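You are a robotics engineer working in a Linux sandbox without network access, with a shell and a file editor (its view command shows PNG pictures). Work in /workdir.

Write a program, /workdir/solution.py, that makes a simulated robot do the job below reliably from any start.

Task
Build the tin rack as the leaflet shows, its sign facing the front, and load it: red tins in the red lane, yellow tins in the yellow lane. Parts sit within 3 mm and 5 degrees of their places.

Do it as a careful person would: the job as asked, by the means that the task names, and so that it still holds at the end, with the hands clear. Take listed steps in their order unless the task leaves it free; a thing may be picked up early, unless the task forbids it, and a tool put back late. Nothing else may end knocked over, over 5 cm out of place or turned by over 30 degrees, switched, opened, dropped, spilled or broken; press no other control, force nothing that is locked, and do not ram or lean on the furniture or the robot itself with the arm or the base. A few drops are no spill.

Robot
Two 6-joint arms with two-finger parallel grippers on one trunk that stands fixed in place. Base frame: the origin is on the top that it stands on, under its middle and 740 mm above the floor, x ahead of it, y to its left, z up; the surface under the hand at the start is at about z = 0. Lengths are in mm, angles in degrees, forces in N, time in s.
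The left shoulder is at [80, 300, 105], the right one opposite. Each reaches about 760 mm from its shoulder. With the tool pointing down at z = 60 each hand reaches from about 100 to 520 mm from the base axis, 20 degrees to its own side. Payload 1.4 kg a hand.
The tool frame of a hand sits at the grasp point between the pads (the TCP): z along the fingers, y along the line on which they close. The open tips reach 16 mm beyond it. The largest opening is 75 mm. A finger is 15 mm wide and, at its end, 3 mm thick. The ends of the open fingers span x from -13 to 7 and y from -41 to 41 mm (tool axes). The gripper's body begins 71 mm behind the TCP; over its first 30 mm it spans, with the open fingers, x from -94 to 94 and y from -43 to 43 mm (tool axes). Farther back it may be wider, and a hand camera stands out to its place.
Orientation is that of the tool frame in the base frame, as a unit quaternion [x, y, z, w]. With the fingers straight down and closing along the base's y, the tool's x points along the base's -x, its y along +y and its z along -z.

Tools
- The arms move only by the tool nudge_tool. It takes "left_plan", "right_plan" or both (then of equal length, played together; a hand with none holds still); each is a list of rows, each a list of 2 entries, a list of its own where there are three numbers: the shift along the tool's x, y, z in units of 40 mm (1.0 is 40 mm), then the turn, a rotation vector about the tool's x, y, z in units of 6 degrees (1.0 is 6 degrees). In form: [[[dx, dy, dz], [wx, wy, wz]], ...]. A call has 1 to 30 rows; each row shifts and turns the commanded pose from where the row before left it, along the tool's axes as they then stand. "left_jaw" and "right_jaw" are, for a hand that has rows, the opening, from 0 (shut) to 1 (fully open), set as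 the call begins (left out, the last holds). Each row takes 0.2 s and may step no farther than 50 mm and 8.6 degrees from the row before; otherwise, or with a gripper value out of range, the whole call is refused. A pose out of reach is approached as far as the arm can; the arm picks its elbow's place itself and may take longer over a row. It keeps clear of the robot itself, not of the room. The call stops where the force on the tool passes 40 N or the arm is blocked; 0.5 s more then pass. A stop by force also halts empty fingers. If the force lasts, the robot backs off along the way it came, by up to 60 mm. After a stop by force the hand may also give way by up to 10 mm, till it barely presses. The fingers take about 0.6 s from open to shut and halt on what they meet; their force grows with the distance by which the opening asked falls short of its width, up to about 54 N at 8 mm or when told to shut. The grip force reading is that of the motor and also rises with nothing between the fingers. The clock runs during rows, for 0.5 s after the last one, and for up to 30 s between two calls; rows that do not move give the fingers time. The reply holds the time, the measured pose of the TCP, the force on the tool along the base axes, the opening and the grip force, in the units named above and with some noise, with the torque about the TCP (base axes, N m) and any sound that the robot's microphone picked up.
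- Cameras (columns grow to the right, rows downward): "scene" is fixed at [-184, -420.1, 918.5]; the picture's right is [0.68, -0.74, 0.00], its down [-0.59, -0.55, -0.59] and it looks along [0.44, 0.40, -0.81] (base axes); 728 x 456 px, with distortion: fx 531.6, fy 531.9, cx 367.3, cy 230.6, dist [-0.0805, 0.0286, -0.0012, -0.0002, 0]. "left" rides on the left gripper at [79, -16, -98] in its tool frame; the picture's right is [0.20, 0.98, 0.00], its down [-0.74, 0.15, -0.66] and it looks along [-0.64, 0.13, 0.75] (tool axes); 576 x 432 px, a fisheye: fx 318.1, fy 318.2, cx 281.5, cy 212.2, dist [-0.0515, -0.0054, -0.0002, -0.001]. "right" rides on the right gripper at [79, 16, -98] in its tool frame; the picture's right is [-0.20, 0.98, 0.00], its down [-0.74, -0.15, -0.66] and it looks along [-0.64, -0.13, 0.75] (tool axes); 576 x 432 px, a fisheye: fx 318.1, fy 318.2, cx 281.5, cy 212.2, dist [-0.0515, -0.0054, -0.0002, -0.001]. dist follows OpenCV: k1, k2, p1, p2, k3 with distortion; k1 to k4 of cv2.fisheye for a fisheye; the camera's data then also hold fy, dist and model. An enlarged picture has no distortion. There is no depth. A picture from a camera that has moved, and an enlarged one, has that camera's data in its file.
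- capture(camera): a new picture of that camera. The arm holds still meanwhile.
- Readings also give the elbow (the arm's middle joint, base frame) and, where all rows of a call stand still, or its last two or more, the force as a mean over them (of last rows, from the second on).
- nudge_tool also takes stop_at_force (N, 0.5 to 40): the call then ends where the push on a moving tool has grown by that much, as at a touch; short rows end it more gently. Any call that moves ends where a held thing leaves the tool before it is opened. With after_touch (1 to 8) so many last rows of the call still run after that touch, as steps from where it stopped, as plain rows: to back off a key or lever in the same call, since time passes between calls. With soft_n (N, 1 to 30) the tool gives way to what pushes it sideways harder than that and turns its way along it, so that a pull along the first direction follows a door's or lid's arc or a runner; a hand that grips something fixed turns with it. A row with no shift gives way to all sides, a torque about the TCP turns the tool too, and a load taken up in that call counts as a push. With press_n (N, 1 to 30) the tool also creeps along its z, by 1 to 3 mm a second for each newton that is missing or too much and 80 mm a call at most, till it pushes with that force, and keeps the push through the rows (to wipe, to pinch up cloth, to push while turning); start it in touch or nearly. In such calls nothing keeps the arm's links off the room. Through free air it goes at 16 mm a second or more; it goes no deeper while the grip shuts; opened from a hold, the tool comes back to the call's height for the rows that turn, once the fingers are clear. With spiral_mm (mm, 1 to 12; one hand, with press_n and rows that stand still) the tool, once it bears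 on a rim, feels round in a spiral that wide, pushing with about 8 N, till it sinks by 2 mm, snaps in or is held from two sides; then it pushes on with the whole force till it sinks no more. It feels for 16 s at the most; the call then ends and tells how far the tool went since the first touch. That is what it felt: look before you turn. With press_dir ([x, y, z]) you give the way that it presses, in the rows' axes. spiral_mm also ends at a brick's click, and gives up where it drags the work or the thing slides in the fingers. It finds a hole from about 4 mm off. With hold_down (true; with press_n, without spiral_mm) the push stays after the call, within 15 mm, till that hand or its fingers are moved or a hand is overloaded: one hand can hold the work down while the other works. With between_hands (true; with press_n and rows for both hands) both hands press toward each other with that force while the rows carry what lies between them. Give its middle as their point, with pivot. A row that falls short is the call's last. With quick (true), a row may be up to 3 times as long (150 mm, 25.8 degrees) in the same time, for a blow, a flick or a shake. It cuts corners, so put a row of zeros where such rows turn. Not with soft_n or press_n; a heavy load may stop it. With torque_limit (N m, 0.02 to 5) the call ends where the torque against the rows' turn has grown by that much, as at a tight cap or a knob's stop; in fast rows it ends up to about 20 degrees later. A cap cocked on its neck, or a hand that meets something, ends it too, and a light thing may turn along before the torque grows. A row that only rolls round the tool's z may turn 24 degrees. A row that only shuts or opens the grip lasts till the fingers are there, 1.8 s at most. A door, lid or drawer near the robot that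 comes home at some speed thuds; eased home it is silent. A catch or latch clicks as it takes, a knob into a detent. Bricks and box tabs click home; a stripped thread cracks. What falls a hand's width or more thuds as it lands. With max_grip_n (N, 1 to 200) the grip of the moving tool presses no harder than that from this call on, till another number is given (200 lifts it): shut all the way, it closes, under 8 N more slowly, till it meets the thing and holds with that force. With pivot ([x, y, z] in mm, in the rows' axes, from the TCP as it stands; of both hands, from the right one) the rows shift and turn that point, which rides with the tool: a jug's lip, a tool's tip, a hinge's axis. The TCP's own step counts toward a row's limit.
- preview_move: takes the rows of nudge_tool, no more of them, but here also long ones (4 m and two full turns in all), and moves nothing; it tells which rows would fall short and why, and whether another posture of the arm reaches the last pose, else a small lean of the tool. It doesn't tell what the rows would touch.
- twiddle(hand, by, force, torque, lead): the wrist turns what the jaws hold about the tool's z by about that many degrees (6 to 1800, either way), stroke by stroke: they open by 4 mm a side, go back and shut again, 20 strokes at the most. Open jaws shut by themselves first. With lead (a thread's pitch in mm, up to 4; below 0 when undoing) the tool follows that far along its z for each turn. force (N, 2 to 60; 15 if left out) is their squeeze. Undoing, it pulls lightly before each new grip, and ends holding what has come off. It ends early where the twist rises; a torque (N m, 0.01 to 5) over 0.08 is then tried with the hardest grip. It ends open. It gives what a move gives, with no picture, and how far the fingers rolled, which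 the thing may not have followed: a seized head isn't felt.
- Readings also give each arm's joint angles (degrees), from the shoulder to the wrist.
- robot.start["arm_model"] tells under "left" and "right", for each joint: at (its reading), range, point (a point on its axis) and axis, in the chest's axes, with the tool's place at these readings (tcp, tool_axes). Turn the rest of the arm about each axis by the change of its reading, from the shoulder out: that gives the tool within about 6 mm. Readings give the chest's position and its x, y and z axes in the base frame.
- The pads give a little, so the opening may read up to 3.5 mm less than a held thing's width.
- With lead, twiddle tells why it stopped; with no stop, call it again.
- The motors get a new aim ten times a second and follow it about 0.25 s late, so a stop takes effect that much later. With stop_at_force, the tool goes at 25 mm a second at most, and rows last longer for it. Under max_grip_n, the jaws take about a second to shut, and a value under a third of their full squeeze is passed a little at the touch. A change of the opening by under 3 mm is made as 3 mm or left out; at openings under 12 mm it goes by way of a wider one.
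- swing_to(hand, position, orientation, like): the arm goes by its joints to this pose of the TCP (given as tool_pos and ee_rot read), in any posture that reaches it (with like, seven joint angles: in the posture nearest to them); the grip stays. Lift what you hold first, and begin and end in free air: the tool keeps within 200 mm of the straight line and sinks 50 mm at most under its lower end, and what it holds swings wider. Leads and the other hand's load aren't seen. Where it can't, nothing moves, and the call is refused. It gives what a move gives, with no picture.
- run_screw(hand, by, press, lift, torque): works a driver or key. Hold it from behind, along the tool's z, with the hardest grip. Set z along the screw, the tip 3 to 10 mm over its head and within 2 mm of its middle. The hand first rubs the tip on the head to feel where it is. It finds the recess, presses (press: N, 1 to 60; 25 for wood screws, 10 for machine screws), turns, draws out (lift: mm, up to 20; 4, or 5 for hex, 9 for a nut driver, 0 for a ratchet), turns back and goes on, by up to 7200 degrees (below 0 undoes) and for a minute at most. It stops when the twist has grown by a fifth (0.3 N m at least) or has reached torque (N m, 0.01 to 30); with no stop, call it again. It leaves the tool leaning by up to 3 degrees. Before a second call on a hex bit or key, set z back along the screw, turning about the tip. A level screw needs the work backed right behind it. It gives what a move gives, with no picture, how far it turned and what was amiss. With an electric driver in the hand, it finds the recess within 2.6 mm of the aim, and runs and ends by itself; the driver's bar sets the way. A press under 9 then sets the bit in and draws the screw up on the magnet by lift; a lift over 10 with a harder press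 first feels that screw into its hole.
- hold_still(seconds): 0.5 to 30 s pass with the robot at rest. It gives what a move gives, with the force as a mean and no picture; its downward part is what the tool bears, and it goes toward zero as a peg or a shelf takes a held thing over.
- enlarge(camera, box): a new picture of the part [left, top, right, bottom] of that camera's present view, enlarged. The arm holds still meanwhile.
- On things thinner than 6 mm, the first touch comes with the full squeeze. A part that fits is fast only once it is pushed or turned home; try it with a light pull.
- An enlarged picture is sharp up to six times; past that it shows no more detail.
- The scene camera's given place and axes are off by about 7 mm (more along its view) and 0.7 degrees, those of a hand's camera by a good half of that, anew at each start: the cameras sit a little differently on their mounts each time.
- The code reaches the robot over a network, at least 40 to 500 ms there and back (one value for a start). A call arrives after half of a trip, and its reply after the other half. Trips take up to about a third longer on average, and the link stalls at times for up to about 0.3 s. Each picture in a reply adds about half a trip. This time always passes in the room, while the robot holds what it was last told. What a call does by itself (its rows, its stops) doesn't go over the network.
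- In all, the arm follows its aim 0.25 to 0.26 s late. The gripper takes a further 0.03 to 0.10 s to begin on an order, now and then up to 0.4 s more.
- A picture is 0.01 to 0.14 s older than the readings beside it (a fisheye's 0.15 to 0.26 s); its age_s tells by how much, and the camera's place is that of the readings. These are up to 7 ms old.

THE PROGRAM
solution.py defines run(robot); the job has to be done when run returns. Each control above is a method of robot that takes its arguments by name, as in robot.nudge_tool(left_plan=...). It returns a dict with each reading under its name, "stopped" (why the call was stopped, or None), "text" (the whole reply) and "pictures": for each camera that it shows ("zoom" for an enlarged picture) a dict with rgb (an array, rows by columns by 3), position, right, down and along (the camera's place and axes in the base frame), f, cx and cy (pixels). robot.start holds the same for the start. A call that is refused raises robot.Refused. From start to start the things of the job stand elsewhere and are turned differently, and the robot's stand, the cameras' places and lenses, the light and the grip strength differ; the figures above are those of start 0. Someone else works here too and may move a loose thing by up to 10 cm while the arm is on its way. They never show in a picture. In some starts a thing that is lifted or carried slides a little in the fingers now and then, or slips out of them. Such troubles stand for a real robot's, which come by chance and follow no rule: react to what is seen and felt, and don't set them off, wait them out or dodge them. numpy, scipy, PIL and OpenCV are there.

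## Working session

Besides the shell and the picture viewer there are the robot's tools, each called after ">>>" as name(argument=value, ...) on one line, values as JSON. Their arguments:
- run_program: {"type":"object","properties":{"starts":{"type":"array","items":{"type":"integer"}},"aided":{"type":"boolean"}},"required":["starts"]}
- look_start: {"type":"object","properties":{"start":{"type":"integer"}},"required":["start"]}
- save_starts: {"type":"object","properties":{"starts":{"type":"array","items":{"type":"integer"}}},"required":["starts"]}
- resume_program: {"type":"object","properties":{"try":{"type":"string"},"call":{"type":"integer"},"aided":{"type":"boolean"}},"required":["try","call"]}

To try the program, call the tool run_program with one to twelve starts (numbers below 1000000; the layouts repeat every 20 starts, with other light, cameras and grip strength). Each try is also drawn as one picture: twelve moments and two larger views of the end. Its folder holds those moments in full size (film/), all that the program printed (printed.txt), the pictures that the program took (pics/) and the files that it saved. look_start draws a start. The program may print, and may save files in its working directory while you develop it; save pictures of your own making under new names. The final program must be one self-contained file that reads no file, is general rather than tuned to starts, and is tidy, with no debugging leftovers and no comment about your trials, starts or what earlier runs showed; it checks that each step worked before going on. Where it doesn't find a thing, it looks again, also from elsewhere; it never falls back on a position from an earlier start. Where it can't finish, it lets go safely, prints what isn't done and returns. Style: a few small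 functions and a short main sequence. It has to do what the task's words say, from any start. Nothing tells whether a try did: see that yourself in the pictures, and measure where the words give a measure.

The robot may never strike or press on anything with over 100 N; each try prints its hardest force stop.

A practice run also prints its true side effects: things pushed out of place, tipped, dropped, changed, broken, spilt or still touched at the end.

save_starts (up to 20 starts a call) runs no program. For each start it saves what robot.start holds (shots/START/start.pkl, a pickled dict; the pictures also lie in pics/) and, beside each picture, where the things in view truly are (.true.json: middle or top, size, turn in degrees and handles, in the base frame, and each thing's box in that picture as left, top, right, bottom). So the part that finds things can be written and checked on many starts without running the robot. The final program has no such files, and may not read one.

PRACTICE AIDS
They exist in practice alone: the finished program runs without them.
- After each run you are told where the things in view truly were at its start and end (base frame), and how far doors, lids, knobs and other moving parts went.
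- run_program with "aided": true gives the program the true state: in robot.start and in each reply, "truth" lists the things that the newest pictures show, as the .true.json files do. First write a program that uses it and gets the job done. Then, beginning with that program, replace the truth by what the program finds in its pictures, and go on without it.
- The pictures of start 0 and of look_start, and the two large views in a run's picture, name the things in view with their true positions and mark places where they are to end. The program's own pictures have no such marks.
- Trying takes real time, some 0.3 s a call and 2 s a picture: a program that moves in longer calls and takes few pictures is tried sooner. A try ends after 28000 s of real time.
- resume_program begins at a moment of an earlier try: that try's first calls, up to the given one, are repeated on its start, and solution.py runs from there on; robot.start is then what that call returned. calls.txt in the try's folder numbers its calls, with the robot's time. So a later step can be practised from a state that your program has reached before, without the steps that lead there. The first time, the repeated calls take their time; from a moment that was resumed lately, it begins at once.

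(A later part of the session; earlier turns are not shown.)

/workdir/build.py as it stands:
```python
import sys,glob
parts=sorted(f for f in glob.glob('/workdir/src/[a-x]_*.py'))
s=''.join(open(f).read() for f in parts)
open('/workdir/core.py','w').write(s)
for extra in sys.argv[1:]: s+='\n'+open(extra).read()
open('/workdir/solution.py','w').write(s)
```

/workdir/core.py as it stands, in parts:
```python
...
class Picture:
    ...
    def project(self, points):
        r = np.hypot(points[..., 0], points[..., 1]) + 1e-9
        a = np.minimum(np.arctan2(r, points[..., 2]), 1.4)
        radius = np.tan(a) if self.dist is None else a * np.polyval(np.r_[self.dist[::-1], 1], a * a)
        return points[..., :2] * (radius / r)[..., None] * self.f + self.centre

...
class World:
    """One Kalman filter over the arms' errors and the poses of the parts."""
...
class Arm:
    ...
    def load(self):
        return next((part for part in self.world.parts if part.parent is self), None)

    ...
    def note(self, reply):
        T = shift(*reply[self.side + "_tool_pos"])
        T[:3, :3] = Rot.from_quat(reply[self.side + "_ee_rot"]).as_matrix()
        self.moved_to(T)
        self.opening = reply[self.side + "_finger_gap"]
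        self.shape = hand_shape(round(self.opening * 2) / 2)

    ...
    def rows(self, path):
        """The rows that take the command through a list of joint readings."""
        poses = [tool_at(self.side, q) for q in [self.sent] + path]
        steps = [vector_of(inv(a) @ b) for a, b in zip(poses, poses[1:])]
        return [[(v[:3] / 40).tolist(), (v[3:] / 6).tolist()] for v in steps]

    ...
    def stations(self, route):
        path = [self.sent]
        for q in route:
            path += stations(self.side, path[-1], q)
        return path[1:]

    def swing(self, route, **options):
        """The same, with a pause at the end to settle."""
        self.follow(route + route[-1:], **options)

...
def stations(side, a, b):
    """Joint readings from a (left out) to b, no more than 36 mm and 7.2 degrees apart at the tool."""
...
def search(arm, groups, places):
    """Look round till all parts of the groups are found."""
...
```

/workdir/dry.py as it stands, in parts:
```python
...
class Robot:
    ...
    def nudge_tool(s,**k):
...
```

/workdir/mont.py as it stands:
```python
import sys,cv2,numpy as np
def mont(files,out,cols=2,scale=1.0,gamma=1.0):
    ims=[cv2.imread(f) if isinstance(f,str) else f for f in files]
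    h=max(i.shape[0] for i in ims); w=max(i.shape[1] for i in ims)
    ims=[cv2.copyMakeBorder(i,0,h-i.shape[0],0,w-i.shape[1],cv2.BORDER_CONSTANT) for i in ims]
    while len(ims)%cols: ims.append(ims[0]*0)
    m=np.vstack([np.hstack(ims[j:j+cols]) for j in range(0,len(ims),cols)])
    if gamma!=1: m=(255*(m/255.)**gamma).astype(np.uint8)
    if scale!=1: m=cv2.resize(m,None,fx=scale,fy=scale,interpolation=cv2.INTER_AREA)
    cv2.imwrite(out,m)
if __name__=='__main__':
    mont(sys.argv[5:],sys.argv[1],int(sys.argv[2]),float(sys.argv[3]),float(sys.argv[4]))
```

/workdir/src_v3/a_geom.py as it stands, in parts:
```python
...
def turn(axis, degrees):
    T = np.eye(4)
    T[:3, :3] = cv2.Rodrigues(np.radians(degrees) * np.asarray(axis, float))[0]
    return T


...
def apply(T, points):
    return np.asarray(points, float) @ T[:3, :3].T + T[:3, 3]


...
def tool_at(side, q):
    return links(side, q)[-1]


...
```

```bash
cd /workdir; cat > exp6.py <<'E'
import pickle
def log(*a): pass
def run(robot):
    world=World(robot); arm=world.right; out={}
    fr=np.array([0.13,0.46,0.41,0.34,0.29,0.39])
    rng=np.random.default_rng(0)
    J=lambda r: np.array(r['right_joint angles'])[[0,1,3,4,5,6]]-[0,0,0,0,90,0]
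    def raw(path):
        p=arm.stations(path); r=robot.nudge_tool(right_plan=arm.rows(p)); arm.note(r); arm.sent=p[-1]
        return arm.q.copy(), J(r)
    def hold(t):
        r=robot.hold_still(seconds=t); arm.note(r); return arm.q.copy(), J(r)
    q0=np.array([-12.,28,62,60,5,30]); arm.swing([q0])
    a=np.array([0.8,-0.8,0.8,0.8,-1.3,1.2]); w=-np.sign(a)
    variants={'now':lambda g:[g+a-fr*w,g+a-fr*w,g+a/2+fr*w,g+fr*w,g+fr*w],
      'slow':lambda g:[g+1.5*a-fr*w]*3+[g+k*a+fr*w for k in np.linspace(1.2,0,9)]+[g+fr*w]*3,
      'dither':lambda g:[g+k*a*(-1)**i for i,k in enumerate(np.linspace(2,0,16))]+[g,g],
      'dither2':lambda g:[g+k*a*(-1)**(i//2) for i,k in enumerate(np.linspace(1.6,0,24))]+[g,g]}
    for name,f in variants.items():
        rec=[]
        for i in range(8):
            g=q0+rng.uniform(-.6,.6,6); s=[raw(f(g)),hold(0.5),hold(1.0)]; c=arm.sent.copy()
            if 'dither' in name: c[1]+=0.7
            s.append(raw([c+k*np.array([0,0.42,0,0,0,0]) for k in (1,2,3,3)]))
            rec.append((g,s))
        out[name]=rec
    pickle.dump(out,open('exp.pkl','wb'))
E
python3 build.py exp6.py
```

```text
(no output)
```

>>> run_program(starts=[45])

```text
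start 45: the program ran to its end; ended at 315 s after 129 calls; force stops 0; side effects: none; picture: runs/030_start45/film.png
truly, at the start (base frame, mm): tin rack base middle [307.0, 81.0, 11.0], turned -84.0 degrees; lane wall middle [345.0, 475.0, 51.0], turned -90.0 degrees; lane wall middle [345.0, 429.0, 51.0], turned -90.0 degrees; lane wall middle [345.0, 383.0, 51.0], turned -90.0 degrees; cross bar middle [345.0, 337.0, 27.0], turned 0.0 degrees; cross bar middle [345.0, 291.0, 27.0], turned 0.0 degrees; lane ramp middle [291.0, -429.0, 16.0], turned 90.0 degrees; lane ramp middle [484.0, -329.0, 25.0], turned 115.0 degrees; tomato paste tin middle [257.0, -107.0, 36.0], turned -103.0 degrees; tomato paste tin middle [345.0, -107.0, 36.0], turned -103.0 degrees; tomato paste tin middle [433.0, -107.0, 36.0], turned -103.0 degrees; chilli paste tin middle [257.0, -207.0, 36.0], turned -103.0 degrees; chilli paste tin middle [345.0, -207.0, 36.0], turned -103.0 degrees; chilli paste tin middle [433.0, -207.0, 36.0], turned -103.0 degrees; rack sign middle [345.0, 245.0, 27.0], turned 0.0 degrees; plywood parts board middle [345.0, 360.0, 15.0], turned -90.0 degrees
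truly, at the end (base frame, mm): tin rack base middle [307.0, 81.0, 11.0], turned -84.0 degrees; lane wall middle [345.0, 475.0, 51.0], turned -90.0 degrees; lane wall middle [345.0, 429.0, 51.0], turned -90.0 degrees; lane wall middle [345.0, 383.0, 51.0], turned -90.0 degrees; cross bar middle [345.0, 337.0, 27.0], turned 0.0 degrees; cross bar middle [345.0, 291.0, 27.0], turned 0.0 degrees; lane ramp middle [291.0, -429.0, 16.0], turned 90.0 degrees; lane ramp middle [484.0, -329.0, 25.0], turned 115.0 degrees; tomato paste tin middle [257.0, -107.0, 36.0], turned -103.0 degrees; tomato paste tin middle [345.0, -107.0, 36.0], turned -103.0 degrees; tomato paste tin middle [433.0, -107.0, 36.0], turned -103.0 degrees; chilli paste tin middle [257.0, -207.0, 36.0], turned -103.0 degrees; chilli paste tin middle [345.0, -207.0, 36.0], turned -103.0 degrees; chilli paste tin middle [433.0, -207.0, 36.0], turned -103.0 degrees; rack sign middle [345.0, 245.0, 27.0], turned 0.0 degrees; plywood parts board middle [345.0, 360.0, 15.0], turned -90.0 degrees
```

```bash
cd /workdir; cat > t21.py <<'E'
import pickle,numpy as np,sys
exec(open('src/a_geom.py').read())
np.set_printoptions(precision=2,suppress=True,linewidth=190,sign=' ',floatmode='fixed')
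o=pickle.load(open(sys.argv[1]+'/exp.pkl','rb'))
def tip(g,q):
    d=apply(turn(Z,-g[0]),apply(tool_at('right',q),[0,0,30])-apply(tool_at('right',g),[0,0,30])); return d
for name,rec in o.items():
    print(name)
    for k in range(len(rec[0][1])):
        E=np.array([s[k][0]-g for g,s in rec]); EJ=np.array([s[k][1]-g for g,s in rec]); T=np.array([tip(g,s[k][0]) for g,s in rec])
        D=np.array([tip(s[k-1][0],s[k][0]) for g,s in rec])
        print('  ',k,'mean',EJ.mean(0),'sd',EJ.std(0),'tip',T.mean(0),T.std(0),'step',(D.mean(0),D.std(0)) if k else '')
print('ik-joints sd',np.std([x[0]-x[1] for rec in o.values() for g,s in rec for x in s],0))
E
python3 t21.py runs/030_start45 | sed 's/array//g'
```

```text
now
   0 mean [  0.11  -0.07   0.30  -0.07 -10.35 -60.09] sd [ 0.11  0.26  0.33  0.14  0.42  0.64] tip [-0.66  0.76 -1.04] [ 0.57  0.76  2.24] step 
   1 mean [  0.09  -0.07   0.27  -0.07 -10.35 -60.10] sd [ 0.12  0.26  0.31  0.14  0.42  0.66] tip [-0.57  0.74 -0.93] [ 0.59  0.74  2.22] step (([ 0.09, -0.02,  0.12]), ([ 0.05,  0.06,  0.03]))
   2 mean [  0.08  -0.07   0.25  -0.08 -10.35 -60.10] sd [ 0.12  0.26  0.32  0.13  0.42  0.66] tip [-0.47  0.56 -0.84] [ 0.57  0.72  2.20] step (([ 0.10, -0.18,  0.08]), ([ 0.05,  0.15,  0.04]))
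   3 mean [  0.01   0.89   0.05  -0.34 -10.40 -59.91] sd [ 0.07  0.13  0.18  0.12  0.36  0.61] tip [ 1.79  0.23 -7.27] [ 0.52  0.32  0.75] step (([ 2.25, -0.33, -6.43]), ([ 0.44,  0.73,  2.10]))
slow
   0 mean [ -0.13  -0.30  -0.09   0.16 -10.08 -60.60] sd [ 0.16  0.28  0.36  0.21  0.69  0.91] tip [-0.55 -1.05  2.76] [ 1.01  1.15  1.14] step 
   1 mean [ -0.14  -0.29  -0.13   0.16 -10.08 -60.60] sd [ 0.15  0.29  0.35  0.21  0.69  0.91] tip [-0.52 -1.09  2.80] [ 1.01  1.15  1.12] step (([ 0.04, -0.04,  0.04]), ([ 0.04,  0.05,  0.05]))
   2 mean [ -0.14  -0.26  -0.13   0.16 -10.12 -60.60] sd [ 0.15  0.28  0.35  0.21  0.67  0.91] tip [-0.45 -1.15  2.81] [ 1.00  1.17  1.11] step (([ 0.06, -0.06,  0.01]), ([ 0.05,  0.04,  0.08]))
   3 mean [ -0.16   0.81  -0.05  -0.17 -10.24 -60.41] sd [ 0.14  0.20  0.30  0.10  0.68  0.97] tip [ 1.46 -1.12 -5.89] [ 1.24  1.24  0.84] step (([ 1.91,  0.04, -8.70]), ([ 0.69,  0.30,  1.42]))
dither
   0 mean [ -0.38  -0.30   0.14   0.33 -10.51 -60.07] sd [ 0.08  0.16  0.33  0.11  0.58  0.73] tip [-2.06 -2.73  1.18] [ 0.90  0.51  0.71] step 
   1 mean [ -0.38  -0.30   0.14   0.33 -10.51 -60.07] sd [ 0.08  0.16  0.33  0.11  0.58  0.73] tip [-2.05 -2.74  1.21] [ 0.91  0.50  0.67] step (([ 0.01, -0.01,  0.04]), ([ 0.03,  0.03,  0.05]))
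   2 mean [ -0.38  -0.30   0.12   0.33 -10.51 -60.07] sd [ 0.08  0.16  0.34  0.11  0.58  0.73] tip [-2.03 -2.72  1.27] [ 0.93  0.49  0.68] step (([ 0.02,  0.02,  0.05]), ([ 0.04,  0.05,  0.06]))
   3 mean [ -0.34   0.72   0.13   0.30 -10.45 -60.07] sd [ 0.06  0.27  0.23  0.12  0.54  0.73] tip [-1.09 -2.58 -7.06] [ 0.55  0.44  1.85] step (([ 0.94,  0.15, -8.32]), ([ 0.77,  0.48,  1.76]))
dither2
   0 mean [ -0.32  -0.35   0.23   0.09  -9.91 -60.48] sd [ 0.04  0.12  0.26  0.20  0.52  0.61] tip [-1.29 -2.54  1.53] [ 0.47  0.39  1.37] step 
   1 mean [ -0.32  -0.35   0.22   0.09  -9.91 -60.48] sd [ 0.04  0.12  0.26  0.20  0.52  0.61] tip [-1.29 -2.55  1.57] [ 0.47  0.40  1.38] step (([ 0.00, -0.01,  0.04]), ([ 0.01,  0.02,  0.07]))
   2 mean [ -0.32  -0.35   0.20   0.09  -9.91 -60.48] sd [ 0.04  0.12  0.27  0.20  0.52  0.61] tip [-1.24 -2.53  1.60] [ 0.44  0.40  1.39] step (([ 0.05,  0.01,  0.03]), ([ 0.07,  0.01,  0.07]))
   3 mean [ -0.27   0.57   0.47  -0.09  -9.90 -60.48] sd [ 0.07  0.23  0.29  0.19  0.54  0.61] tip [-0.73 -2.51 -7.09] [ 0.43  0.41  1.07] step (([ 0.50,  0.03, -8.69]), ([ 0.63,  0.26,  2.08]))
ik-joints sd [ 0.04  0.07  0.12  0.10  0.64  0.83]
```

```bash
cd /workdir; head -c 900 runs/030_start45/calls.txt; echo; python3 - <<'E'
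import pickle,numpy as np
np.set_printoptions(precision=2,suppress=True,linewidth=190,sign=' ',floatmode='fixed')
o=pickle.load(open('runs/030_start45/exp.pkl','rb'))
for name,rec in o.items():
    print(name)
    for g,s in rec: print(s[0][0]-g, s[3][0]-g)
E
```

```text
1 2.2 s nudge_tool
2 4.3 s nudge_tool
3 5.8 s hold_still
4 7.8 s hold_still
5 9.5 s nudge_tool
6 11.6 s nudge_tool
7 13.0 s hold_still
8 15.1 s hold_still
9 16.9 s nudge_tool
10 18.9 s nudge_tool
11 20.4 s hold_still
12 22.5 s hold_still
13 24.3 s nudge_tool
14 26.3 s nudge_tool
15 27.8 s hold_still
16 29.8 s hold_still
17 31.6 s nudge_tool
18 33.6 s nudge_tool
19 35.2 s hold_still
20 37.2 s hold_still
21 39.1 s nudge_tool
22 41.1 s nudge_tool
23 42.7 s hold_still
24 44.6 s hold_still
25 46.5 s nudge_tool
26 48.6 s nudge_tool
27 50.1 s hold_still
28 52.2 s hold_still
29 54.0 s nudge_tool
30 56.0 s nudge_tool
31 57.6 s hold_still
32 59.6 s hold_still
33 61.5 s nudge_tool
34 65.6 s nudge_tool
35 67.1 s hold_still
36 69.2 s hold_still
37 71.0 s nudge_tool
38 75.1 s nudge_tool
39 76.6 s hold_still
40 78.6 s hold_still
41 80.5 s nudge_tool
42 84.6 s nudge_tool
43 86.0 s hold_still
44 88.0 s h
now
[ 0.23 -0.11  0.07 -0.05 -0.06  0.10] [ 0.09  1.04 -0.18 -0.16 -0.06 -0.25]
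[ 0.27  0.03  0.05  0.06 -0.12 -0.01] [-0.00  0.97  0.01 -0.32 -0.02 -0.10]
[ 0.20 -0.14 -0.01  0.03 -0.17 -0.17] [ 0.04  1.01  0.09 -0.46 -0.04 -0.15]
[ 0.07  0.07 -0.20  0.32 -0.03  0.17] [-0.00  0.79 -0.09 -0.14 -0.07  0.02]
[ 0.02  0.03  0.13 -0.02  0.05  0.19] [ 0.02  0.78  0.25 -0.49  0.08 -0.05]
[ 0.13  0.39  0.34 -0.08 -0.04 -0.02] [ 0.00  0.90  0.12 -0.47  0.03 -0.03]
[-0.08 -0.66  0.85 -0.32  0.22  0.22] [-0.01  0.77  0.13 -0.15  0.15 -0.07]
[ 0.02  0.00  0.80 -0.30 -0.09  0.18] [-0.09  0.87  0.36 -0.59  0.21 -0.03]
slow
[ 0.08 -0.37  0.33  0.08 -0.02  0.34] [ 0.04  0.81  0.06 -0.03  0.05 -0.10]
[ 0.05 -0.14 -0.15 -0.01  0.04  0.03] [ 0.04  0.93 -0.26 -0.28  0.12 -0.11]
[ 0.07 -0.14 -0.33  0.34 -0.17  0.06] [-0.10  1.23 -0.54 -0.05  0.19  0.01]
[-0.10  0.14 -0.55  0.33  0.09  0.36] [-0.30  0.87 -0.47 -0.14  0.35  0.25]
[-0.25 -0.42 -0.07 -0.11  0.19  0.35] [-0.26  0.79 -0.07 -0.33  0.11  0.15]
[-0.22 -0.02 -0.64  0.66 -0.09  0.44] [-0.29  0.62  0.13 -0.13  0.13  0.20]
[-0.30 -0.45  0.06  0.14  0.21  0.31] [-0.35  0.75 -0.00  0.06  0.25  0.10]
[-0.32 -0.81  0.27  0.20  0.20  0.12] [-0.36  0.69  0.06  0.08  0.29  0.27]
dither
[-0.25 -0.37  0.32  0.44  0.05  0.38] [-0.21  0.60  0.18  0.37 -0.01  0.36]
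[-0.38 -0.30  0.11  0.26  0.24  0.40] [-0.31  1.08 -0.23  0.47  0.24  0.46]
[-0.42 -0.15 -0.05  0.49  0.09  0.48] [-0.41  0.69  0.08  0.32  0.14  0.46]
[-0.39 -0.05 -0.47  0.52  0.14  0.45] [-0.35  0.70 -0.15  0.34  0.14  0.41]
[-0.23 -0.29  0.24  0.48  0.09  0.41] [-0.32  0.47  0.43  0.18  0.13  0.48]
[-0.35 -0.82  0.99 -0.14  0.17  0.34] [-0.31  1.22  0.16  0.20  0.16  0.29]
[-0.44 -0.25 -0.07  0.40  0.32  0.44] [-0.35  0.64 -0.09  0.39  0.30  0.38]
[-0.44 -0.17 -0.12  0.40  0.40  0.33] [-0.43  0.49  0.31  0.13  0.21  0.37]
dither2
[-0.36 -0.36 -0.05  0.23  0.22  0.51] [-0.30  0.86 -0.06  0.26  0.08  0.49]
[-0.35 -0.36  0.09  0.26  0.06  0.37] [-0.33  0.73  0.34 -0.07  0.03  0.37]
[-0.32 -0.28 -0.10  0.47  0.09  0.23] [-0.23  0.64  0.15  0.16 -0.00  0.29]
[-0.29 -0.36  0.35 -0.09  0.12  0.26] [-0.33  0.39  0.35 -0.08  0.09  0.31]
[-0.29 -0.48  0.17  0.23  0.23  0.44] [-0.30  0.82  0.31  0.05  0.21  0.34]
[-0.21 -0.38  0.04  0.07 -0.08  0.29] [-0.24  0.26  1.08 -0.46 -0.02  0.32]
[-0.37 -0.15  0.20  0.03  0.06  0.36] [-0.38  0.66  0.40 -0.08  0.11  0.47]
[-0.26 -0.37  0.78 -0.28  0.01  0.18] [-0.21  0.28  0.69 -0.20  0.02  0.26]
```

```bash
cd /workdir
python3 build.py devrun.py; cd runs/028_start45; python3 ../../mont.py ../../v/m0.png 2 1.2 1 o054.jpg o056.jpg o057.jpg o055.jpg; cd ../..; cat zoomfit.py
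```

```text
from devlib import *
# zoomfit.py RUN scale k1 k2 ... : crops round fitted shapes -> v/m0.png
D=glob.glob('/workdir/runs/'+sys.argv[1]+'*')[0]; out=[]; s=float(sys.argv[2]); W,H=int(os.environ.get('W',330)),int(os.environ.get('H',280))
for k in sys.argv[3:]:
    m=load(f'{D}/m{k}.pkl'); sh=m['shape']
    im=canvas(m['pic'],s); uv=m['picture'].project(apply(m['pose'],sh.rim)); uv=np.clip(uv,0,m['pic']['rgb'].shape[1::-1]); c=((uv.min(0)+uv.max(0))/2*s).astype(int)
    e=facing_edges(m['picture'],sh,m['pose'])
    for u,v in m['picture'].project(apply(m['pose'],e[::2,:3])): cv2.circle(im,(int((u+.5)*s),int((v+.5)*s)),1,(0,255,0),-1)
    im=cv2.copyMakeBorder(im,500,500,500,500,0); out.append(im[c[1]+500-H:c[1]+500+H,c[0]+500-W:c[0]+500+W])
if len(out)>2 and len(out)%2: out.append(out[0]*0)
cv2.imwrite('v/m0.png',np.hstack(out) if len(out)<3 else np.vstack([np.hstack(out[:len(out)//2]),np.hstack(out[len(out)//2:])]))
```

View /workdir/v/m0.png

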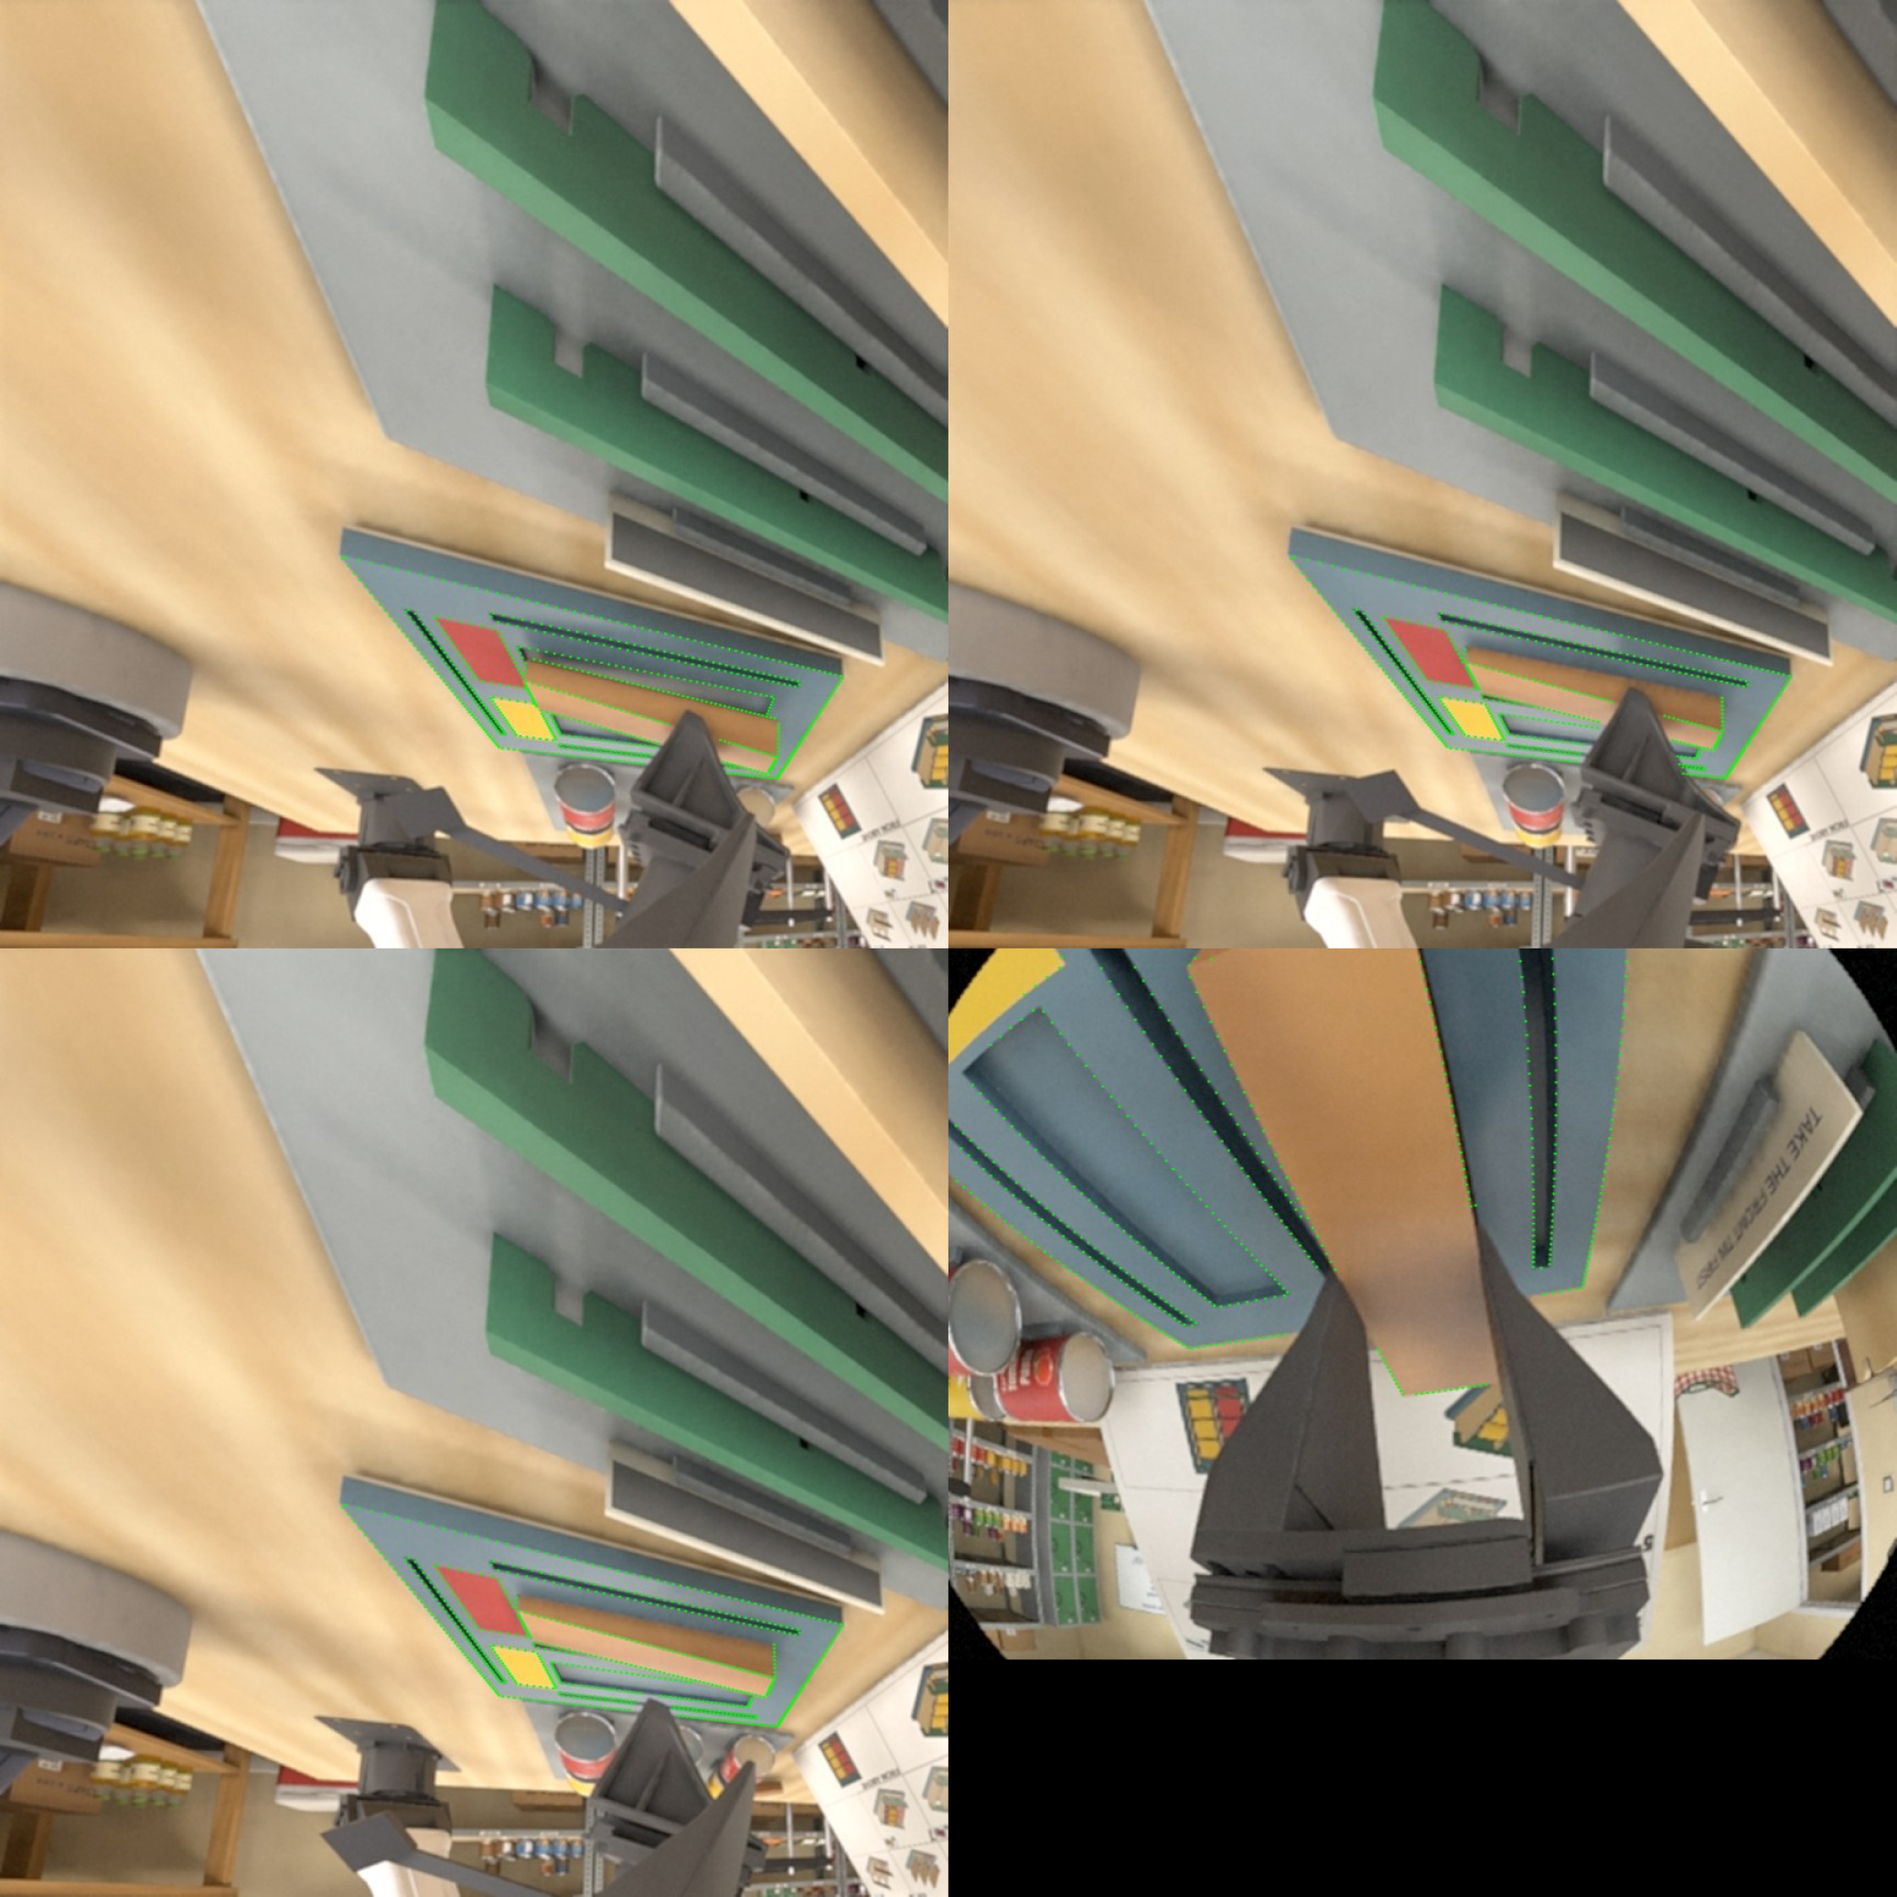

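```bash
cd /workdir; python3 - <<'E'
from devlib import *
for k in ('023_0','054_0','060_0','064_0','080_0'):
    m=load(f'runs/028_start45/m{k}.pkl'); p=m['pic']; print(k,m['shape'].name,p['rgb'].shape,{a:np.round(b,2).tolist() for a,b in p.items() if a in('f','cx','cy','position','along','down')})
    uv=m['picture'].project(apply(m['pose'],m['shape'].rim)); print('   ',uv.min(0),uv.max(0),'dist',np.linalg.norm(m['pose'][:3,3]))
E
grep -n "^watch" runs/028_start45/log.txt | head -5
```

```text
023_0 base (576, 576, 3) {'position': [282.9, 422.3, 205.7], 'down': [0.03, -0.14, 0.99], 'along': [0.53, -0.84, -0.14], 'f': 247.4, 'cx': 530.4, 'cy': 530.4}
    [209.45 312.08] [513.49 473.93] dist 400.61806696761823
054_0 base (576, 576, 3) {'position': [283.8, 423.2, 206.7], 'down': [0.02, -0.14, 0.99], 'along': [0.53, -0.84, -0.13], 'f': 247.6, 'cx': 530.8, 'cy': 530.8}
    [206.05 312.29] [511.73 472.34] dist 402.3683188337816
060_0 base (576, 576, 3) {'position': [283.9, 423.2, 206.7], 'down': [0.02, -0.14, 0.99], 'along': [0.53, -0.84, -0.13], 'f': 247.6, 'cx': 530.7, 'cy': 530.7}
    [206.18 312.13] [511.73 472.1 ] dist 402.41142193580464
064_0 base (576, 576, 3) {'position': [283.9, 423.2, 206.6], 'down': [0.02, -0.14, 0.99], 'along': [0.53, -0.84, -0.13], 'f': 247.6, 'cx': 530.7, 'cy': 530.7}
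    [206.29 312.05] [511.82 472.01] dist 402.3859596793308
080_0 base (576, 576, 3) {'position': [311.2, -211.6, 257.5], 'down': [-0.35, 0.23, 0.91], 'along': [0.02, 0.97, -0.24], 'f': 432.1, 'cx': 143.8, 'cy': 457.5}
    [60.03 94.  ] [482.78 380.08] dist 391.61215416924415
85:watch 4.4 [  -0.6   -30.25  117.86   71.97  -36.36 -107.79]
108:watch 10.72 [ 0.73  8.92 84.67 85.39 -1.16 -0.72]
128:watch 2.19 [ 17.67  -8.49 102.7   71.64 -39.82 -83.34]
351:watch 2.59 [ 17.78  -9.08 102.75  71.4  -39.38 -83.6 ]
484:watch 1.89 [ 17.75  -8.86 102.58  71.33 -39.54 -83.54]
```

```bash
cd /workdir; D=runs/028_start47; awk '/checkpoint 7 call/,/checkpoint 8 call/' $D/log.txt | grep -v "^hover\| base " | sed 's/ s \[.*//; s/  */ /g; s/ q \[.*\] g / g /' | cut -c1-150 | awk 'BEGIN{p=0} {if ($0 ~ /^#/) {h=$0; if(p>0){print; p--}} else {if($0 ~ /^entry/){print h; p=1} print}}' | head -80
```

```text
== checkpoint 7 call 305 real 672 {'nudg': 440, 'prev': 33, 'capt': 94, 'enla': 64}
home? True [-172.62 122.75 -4.23 0.09 -0. 89.98] 310.1 -4.4
grip sign 0.62 [-16. 0. 31.] [ 0. 0. -1.] [0. 1. 0.] [ 0. -111.85 13. 0. 0. 0. ] left
watch 4.87 [ 9.61 -15.45 104.66 78.13 40.28 41.65]
 o075 l sign 0.94/0.76/107 d [-0.6 0.06 0.12 0.02 0.04 -0.01]
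 o076 l sign 0.97/0.85/115 d [-0.65 -0.28 -0.25 0.03 0.07 -0.1 ]
rise [-0.86 1.26 20.99]
 o077 r sign 0.99/0.95/68 d [-1.15 -1.15 -1.44 -0.53 0.51 0.97]
 o078 r sign 0.76/0.57/66 d [-1.75 -0.41 -0.42 -0.18 0.42 0.15]
 o079 l sign 0.95/0.75/61 d [-1.33 0.35 0.98 -0.14 1.04 -0.29]
change 2.78
#325 569s l 5 p [175.8 43.2 63.3] f [1. 2. 0.] g 2.1 
entry (0, 0) [ 5.18 0.55 10.81 -0.01 -4.9 -0.08] lean 0.0
#326 571s l 5 p [175.2 43.2 61.3] f [ 1. -4. 9.] g 2.1 
felt [ 5.16 0.13 16.81 0.48 -4.88 -0.41] 22.8
 o080 r sign 0.80/0.60/64 d [-1.38 -0.29 -0.64 -0.16 0.28 0.16]
 o081 l sign 0.98/0.80/61 d [ 0.07 0.06 -0.03 0.04 -0.11 -0.07]
change 2.67
#335 587s l 5 p [176.7 40.3 66.1] f [1. 1. 1.] g 2.1 
entry (1.5, 1.2) [ 7.05 1.63 12.85 0.25 -5.15 0.34] lean 0.0
#336 589s l 5 p [176.8 41.3 61.4] f [ 1. -4. 10.] g 2.1 
felt [ 5.77 1.43 16.1 -0. -4.61 -0.15] 21.7
 o082 r sign 0.62/0.21/65 d [ 1.33 0.52 0.3 0.12 -0.31 -0.18]
 o082 r sign 0.59/0.18/68 d [ 0.79 0.38 -2.54 0.11 -1.98 -0.18]
 o082 r sign 0.82/0.57/45 d [-8.59 2.54 16.35 0.39 -2.98 0.37]
 o083 l sign 0.56/0.40/63 d [11.61 -0.09 -5.06 -0.01 -6.11 -0.03]
change 15.59
 o084 r sign 0.63/0.40/43 d [-3.26 -0.13 0.43 0.02 0.71 -0.12]
 o085 l sign 0.45/0.29/74 d [ 1.43 -0.02 -6.27 0.03 -4.73 -0.01]
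change 6.81
 o086 r sign 0.67/0.41/43 d [-0.11 -0.82 -0.6 -0.08 -0.45 -0.23]
 o087 l sign 0.49/0.28/75 d [-0.6 -0.02 -6.98 0.04 -4.22 -0.01]
change 5.03
#358 626s l 5 p [172.2 31.5 48.8] f [-0. 2. 23.] g 2.1 
entry (-1.5, -1.2) [ 0.64 -1.56 10.9 -0.17 -4.19 -0.14] lean 0.0
#359 628s l 5 p [171.3 33. 46.5] f [-1. 2. 29.] g 2.1 
felt [-0.94 -2.42 16.64 0.15 -3.86 -0.14] 21.3
MISHAP the sign has turned in the fingers
== checkpoint 7m1 call 359 real 840 {'nudg': 563, 'prev': 36, 'capt': 115, 'enla': 77}
home? True [ 0.48 -1.13 22.54 -0.12 -2.82 -0.22] 1.9 26.0
 o088 l sign 0.89/0.52/74 d [ 2.91 -0.4 0.08 0.05 0.03 -0.22]
home? True [-172.31 124.55 -4.19 0.08 0.11 89.76] 310.8 -4.2
grip sign 0.63 [-16. 0. 31.] [ 0. 0. -1.] [0. 1. 0.] [ 0. -111.85 13. 0. 0. 0. ] left
watch 6.34 [ -2.44 -3.52 112.18 81.97 60.1 19.75]
 o089 l sign 0.94/0.68/108 d [-1.28 0.31 0.36 0.02 0.07 0.34]
 o090 l sign 0.97/0.84/116 d [-0.41 -0.52 -0.07 0.02 0.05 -0.11]
rise [-1.05 1.23 21.11]
 o091 r sign 0.96/0.63/68 d [ 0.45 0.41 -0.62 -0.51 0.62 0.09]
 o092 r sign 1.00/1.00/66 d [0.86 0.15 1.37 0.12 0.34 0.03]
 o093 l sign 0.98/0.93/60 d [-1. -0.52 -0.98 -0.15 -0.19 0.11]
change 2.72
#402 701s l 5 p [174.4 44.7 67.2] f [0. 0. 2.] g 2.1 
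entry (0, 0) [ 5.6 0.19 12.78 0.34 -4.92 0.08] lean 0.0
#403 702s l 5 p [174.2 45.5 59.9] f [ 0. -1. 7.] g 2.1 
felt [ 4.6 -0.26 13.5 0.33 -4.75 -0.49] 19.3
 o094 r sign 0.97/0.64/65 d [-0.16 -0.01 -0.19 -0.07 0.16 0.09]
 o095 l sign 0.98/0.93/60 d [-0.02 -0.05 -0.05 0.02 0.01 0. ]
change 1.68
#409 712s l 5 p [175.7 43.2 67. ] f [0. 1. 1.] g 2.1 
entry (1.5, 1.2) [ 6.98 1.17 12.35 -0.15 -4.7 0.3 ] lean -0.0
#410 714s l 5 p [176. 43.3 60.4] f [ 0. -2. 8.] g 2.1 
felt [ 6.79 1.43 13.82 0.17 -4.83 -0.19] 19.7
 o096 r sign 0.69/0.63/64 d [ 0.74 0.35 0.25 0.08 -0.02 -0.01]
 o097 l sign 0.98/0.93/60 d [-0.04 -0.03 -0.06 -0. -0. -0. ]
change 1.5
#418 727s l 5 p [173.2 46.9 67. ] f [-0. 0. -0.] g 2.1 
entry (-1.5, -1.2) [ 3.55 -1.15 12.66 -0.08 -4.92 0.02] lean -0.0
#419 729s l 5 p [173.4 46.9 54.2] f [-0. 1. 1.] g 2.1 
felt [-0.15 -1.07 0.03 0.33 -0.44 0.24] 0.6
 o098 r sign 0.94/0.86/63 d [ 1.52 0.7 0.07 0.12 0.05 -0.02]
seen [ 1.4 -0.36 0.14 0.43 -0.39 0.23] 0.6
 o099 r sign 1.00/1.00/66 d [ 0.35 0.12 -0.42 -0.81 0. -0.08]
home? True [ 1.74 -0.23 -0.28 -0.37 -0.39 0.14] 1.8 0.2
== checkpoint 8 call 426 real 996 {'nudg': 683, 'prev': 41, 'capt': 128, 'enla': 91}
```

```bash
cd /workdir; cat > t22.py <<'E'
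import re,glob,sys
for D in sorted(glob.glob('runs/02[578]*')):
    L=open(D+'/log.txt').read().split('\n'); out=[]; step=''
    F=lambda l: [int(float(x)) for x in re.search(r' f \[(.*?)\]',l).group(1).split()]
    for i,l in enumerate(L):
        if l.startswith('== checkpoint'): step=l.split()[2]
        if l.startswith('entry'):
            before=next(x for x in L[i::-1] if x.startswith('#')); j=i+1; fs=[]
            while L[j].startswith('#'): fs.append(F(L[j])[2]); j+=1
            if L[j].startswith('felt'): out.append(f"{step}:{F(before)[2]}>{','.join(map(str,fs))}=F{float(L[j].split()[-1]):.0f}")
    print(D,' '.join(out))
E
python3 t22.py
```

```text
runs/025_start21 
runs/025_start35 0:0>0=F0 1:1>2=F-0 2:0>0,2=F-1 3:0>1,4=F-1 4:1>0,2=F-0 5:1>2,1,2=F-0 6:1>0,0,6=F1 7:2>1,4=F-0 8:0>-1,-1,-1,1=F-1 9:0>-1,-1,0,3=F-2 10:0>0,-1,-1,0=F-2 11:0>-1,0,0,4=F2 12:-3>-2,-1,-1,2=F1 13:-1>0,0,-1,-1=F0
runs/027_start41 0:0>2=F5 0:1>1=F0 1:0>2=F-1 2:0>5,4=F2 2:0>8=F7 2:2>7=F8 2:1>6=F8 2:1>3,4=F0 3:0>1,2=F-1 4:2>8=F7 4:1>7=F8 4:0>4=F6 4:1>0,4=F0 5:0>1,0,2=F-0 6:1>2,1,5=F-0 7:2>7=F11 7:1>7=F12 7:1>10=F11 7:1>9=F11 7:0>7=F11 7:0>11=F12 7:1>11=F11 7:1>10=F12 7:0>12=F12 7m1:1>9=F9 7m1:2>6=F8 7m1:0>7=F7 7m1:1>5=F7 7m1:0>6=F7 7m1:1>6=F7 7m1:1>6,9=F5 7m1:2>6,7=F6 7m1:0>5,8=F6 7m2:1>0,3=F-1 8m1:-2>0,-1,-1,0=F2 9:1>0,0,0,-1=F0 10:0>-1,-1,-1,-1=F-3 11:0>1,-2,0,3=F-1 12:0>1,0,-1,0=F-0 13m1:1>2,0,0,0=F0
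runs/027_start42 0:-1>1=F0 1:1>4=F-1 2:1>1,4=F-1 3:1>1,4=F-1 4:1>5,5=F3 4:0>1,3=F1 5:2>2,0,2=F-1 6:1>1,0,4=F0 7:0>10=F10 7:1>2,4=F-1 8:0>0,0,-1,0=F1 9m1:1>0,1,-1,1=F-1 10:0>-1,0,0,0=F-2 11:0>-1,-1,-2,3=F-0 12:0>0,0,-1,4=F-1 13:0>0,0,-1,-1=F-2
runs/027_start43 0:0>2=F4 0:-1>2=F6 0:0>3=F0 1:1>3=F5 1:2>2=F7 1:0>2=F-0 2:0>0,5=F0 3:1>0,4=F-1 4:0>2,3=F-1 5:0>1,1,5=F-0 6:-1>1,1=F12 6:0>1,7=F11 6:-2>1,1,3=F0 7:1>1,4=F-0 8:-1>2,3=F41 8:0>0,4=F40 8:-2>0,4=F35 8m2:0>1,2=F37 8m2:-1>1,4=F35
runs/028_start44 0:3>4,3,0,3=F-1 0m2:4>4=F16 0m2:3>4=F16 0m2:4>3,2=F19 0m2:2>4=F17 0m3:1>4,4,0,4=F1
runs/028_start45 0m1:0>0,1,-2,-2=F5 0m1:-1>1,0,-2,0=F6 0m1:0>0,-1,-1=F7 0m1:0>0,0,-2,3=F6 0m1:0>1,0,-2,0=F6 0m1:-1>1,1,-2,0=F3 0m1:1>2=F16 0m1:-1>4=F17 0m1:-2>1=F17 0m2:0>1,0,-3=F6 0m2:0>0,0,-1,0=F5 0m2:0>0,0,-2=F8 0m2:0>3,0,-2,0=F3 0m2:0>0,0,-2,0=F2 1:-1>0,0,-2,0=F2 2:0>2,3,-2,4=F-1 3:0>0,0,-1,4=F-1 4:1>1,2,-2,1=F1 5:0>1,2,3=F-0 6:1>1,1,4=F0 7:1>1,1,-1,4=F-1 8m1:-1>0,0,-4,0=F35 8m1:-1>-1,-1,-1,0=F33 8m1:0>0,0,-4,-1,0,0=F1 9:0>0,-1,-3,0=F36 9:0>0,-1,-3,-2,-1,-1,-1=F1 10:0>-1,0,-4=F32 10:0>0,-1,-4=F32 10:-1>-1,-1,-4,0=F28 10:-1>-2,0,-4,-1,0,-1=F-3 11:-2>0,-1,-4,-1,0=F18 11:0>-1,0,-4,-1,-1,1=F3 12:0>-1,0,-3,0,0,0,2=F-0 13:-3>-1,-1,-5,0,0,-1=F-1
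runs/028_start47 0:0>-1,2,-1,2=F1 1:1>1,1,-2,5=F0 2:0>1,3,-2,3=F-0 3:0>1,1,-1,2=F1 4:1>3,3,-1,3=F0 5:2>1,0,2=F-1 6:0>0,0,3=F-1 7:0>9=F23 7:1>10=F22 7:23>29=F21 7m1:2>7=F19 7m1:1>8=F20 7m1:0>1,1,0,3=F1 8:-1>-1,0,-2,0,-2,2=F2 9:0>-1,-1,-3,0,0,0,2=F2 10:-1>0,0,-3,0,0,0=F-2 11:1>0,0,-3,-1,0,5=F1 12:-2>-1,0,-3,0,0,-1,2=F1 13:0>0,0,-2,-1,-1,-1=F0
```

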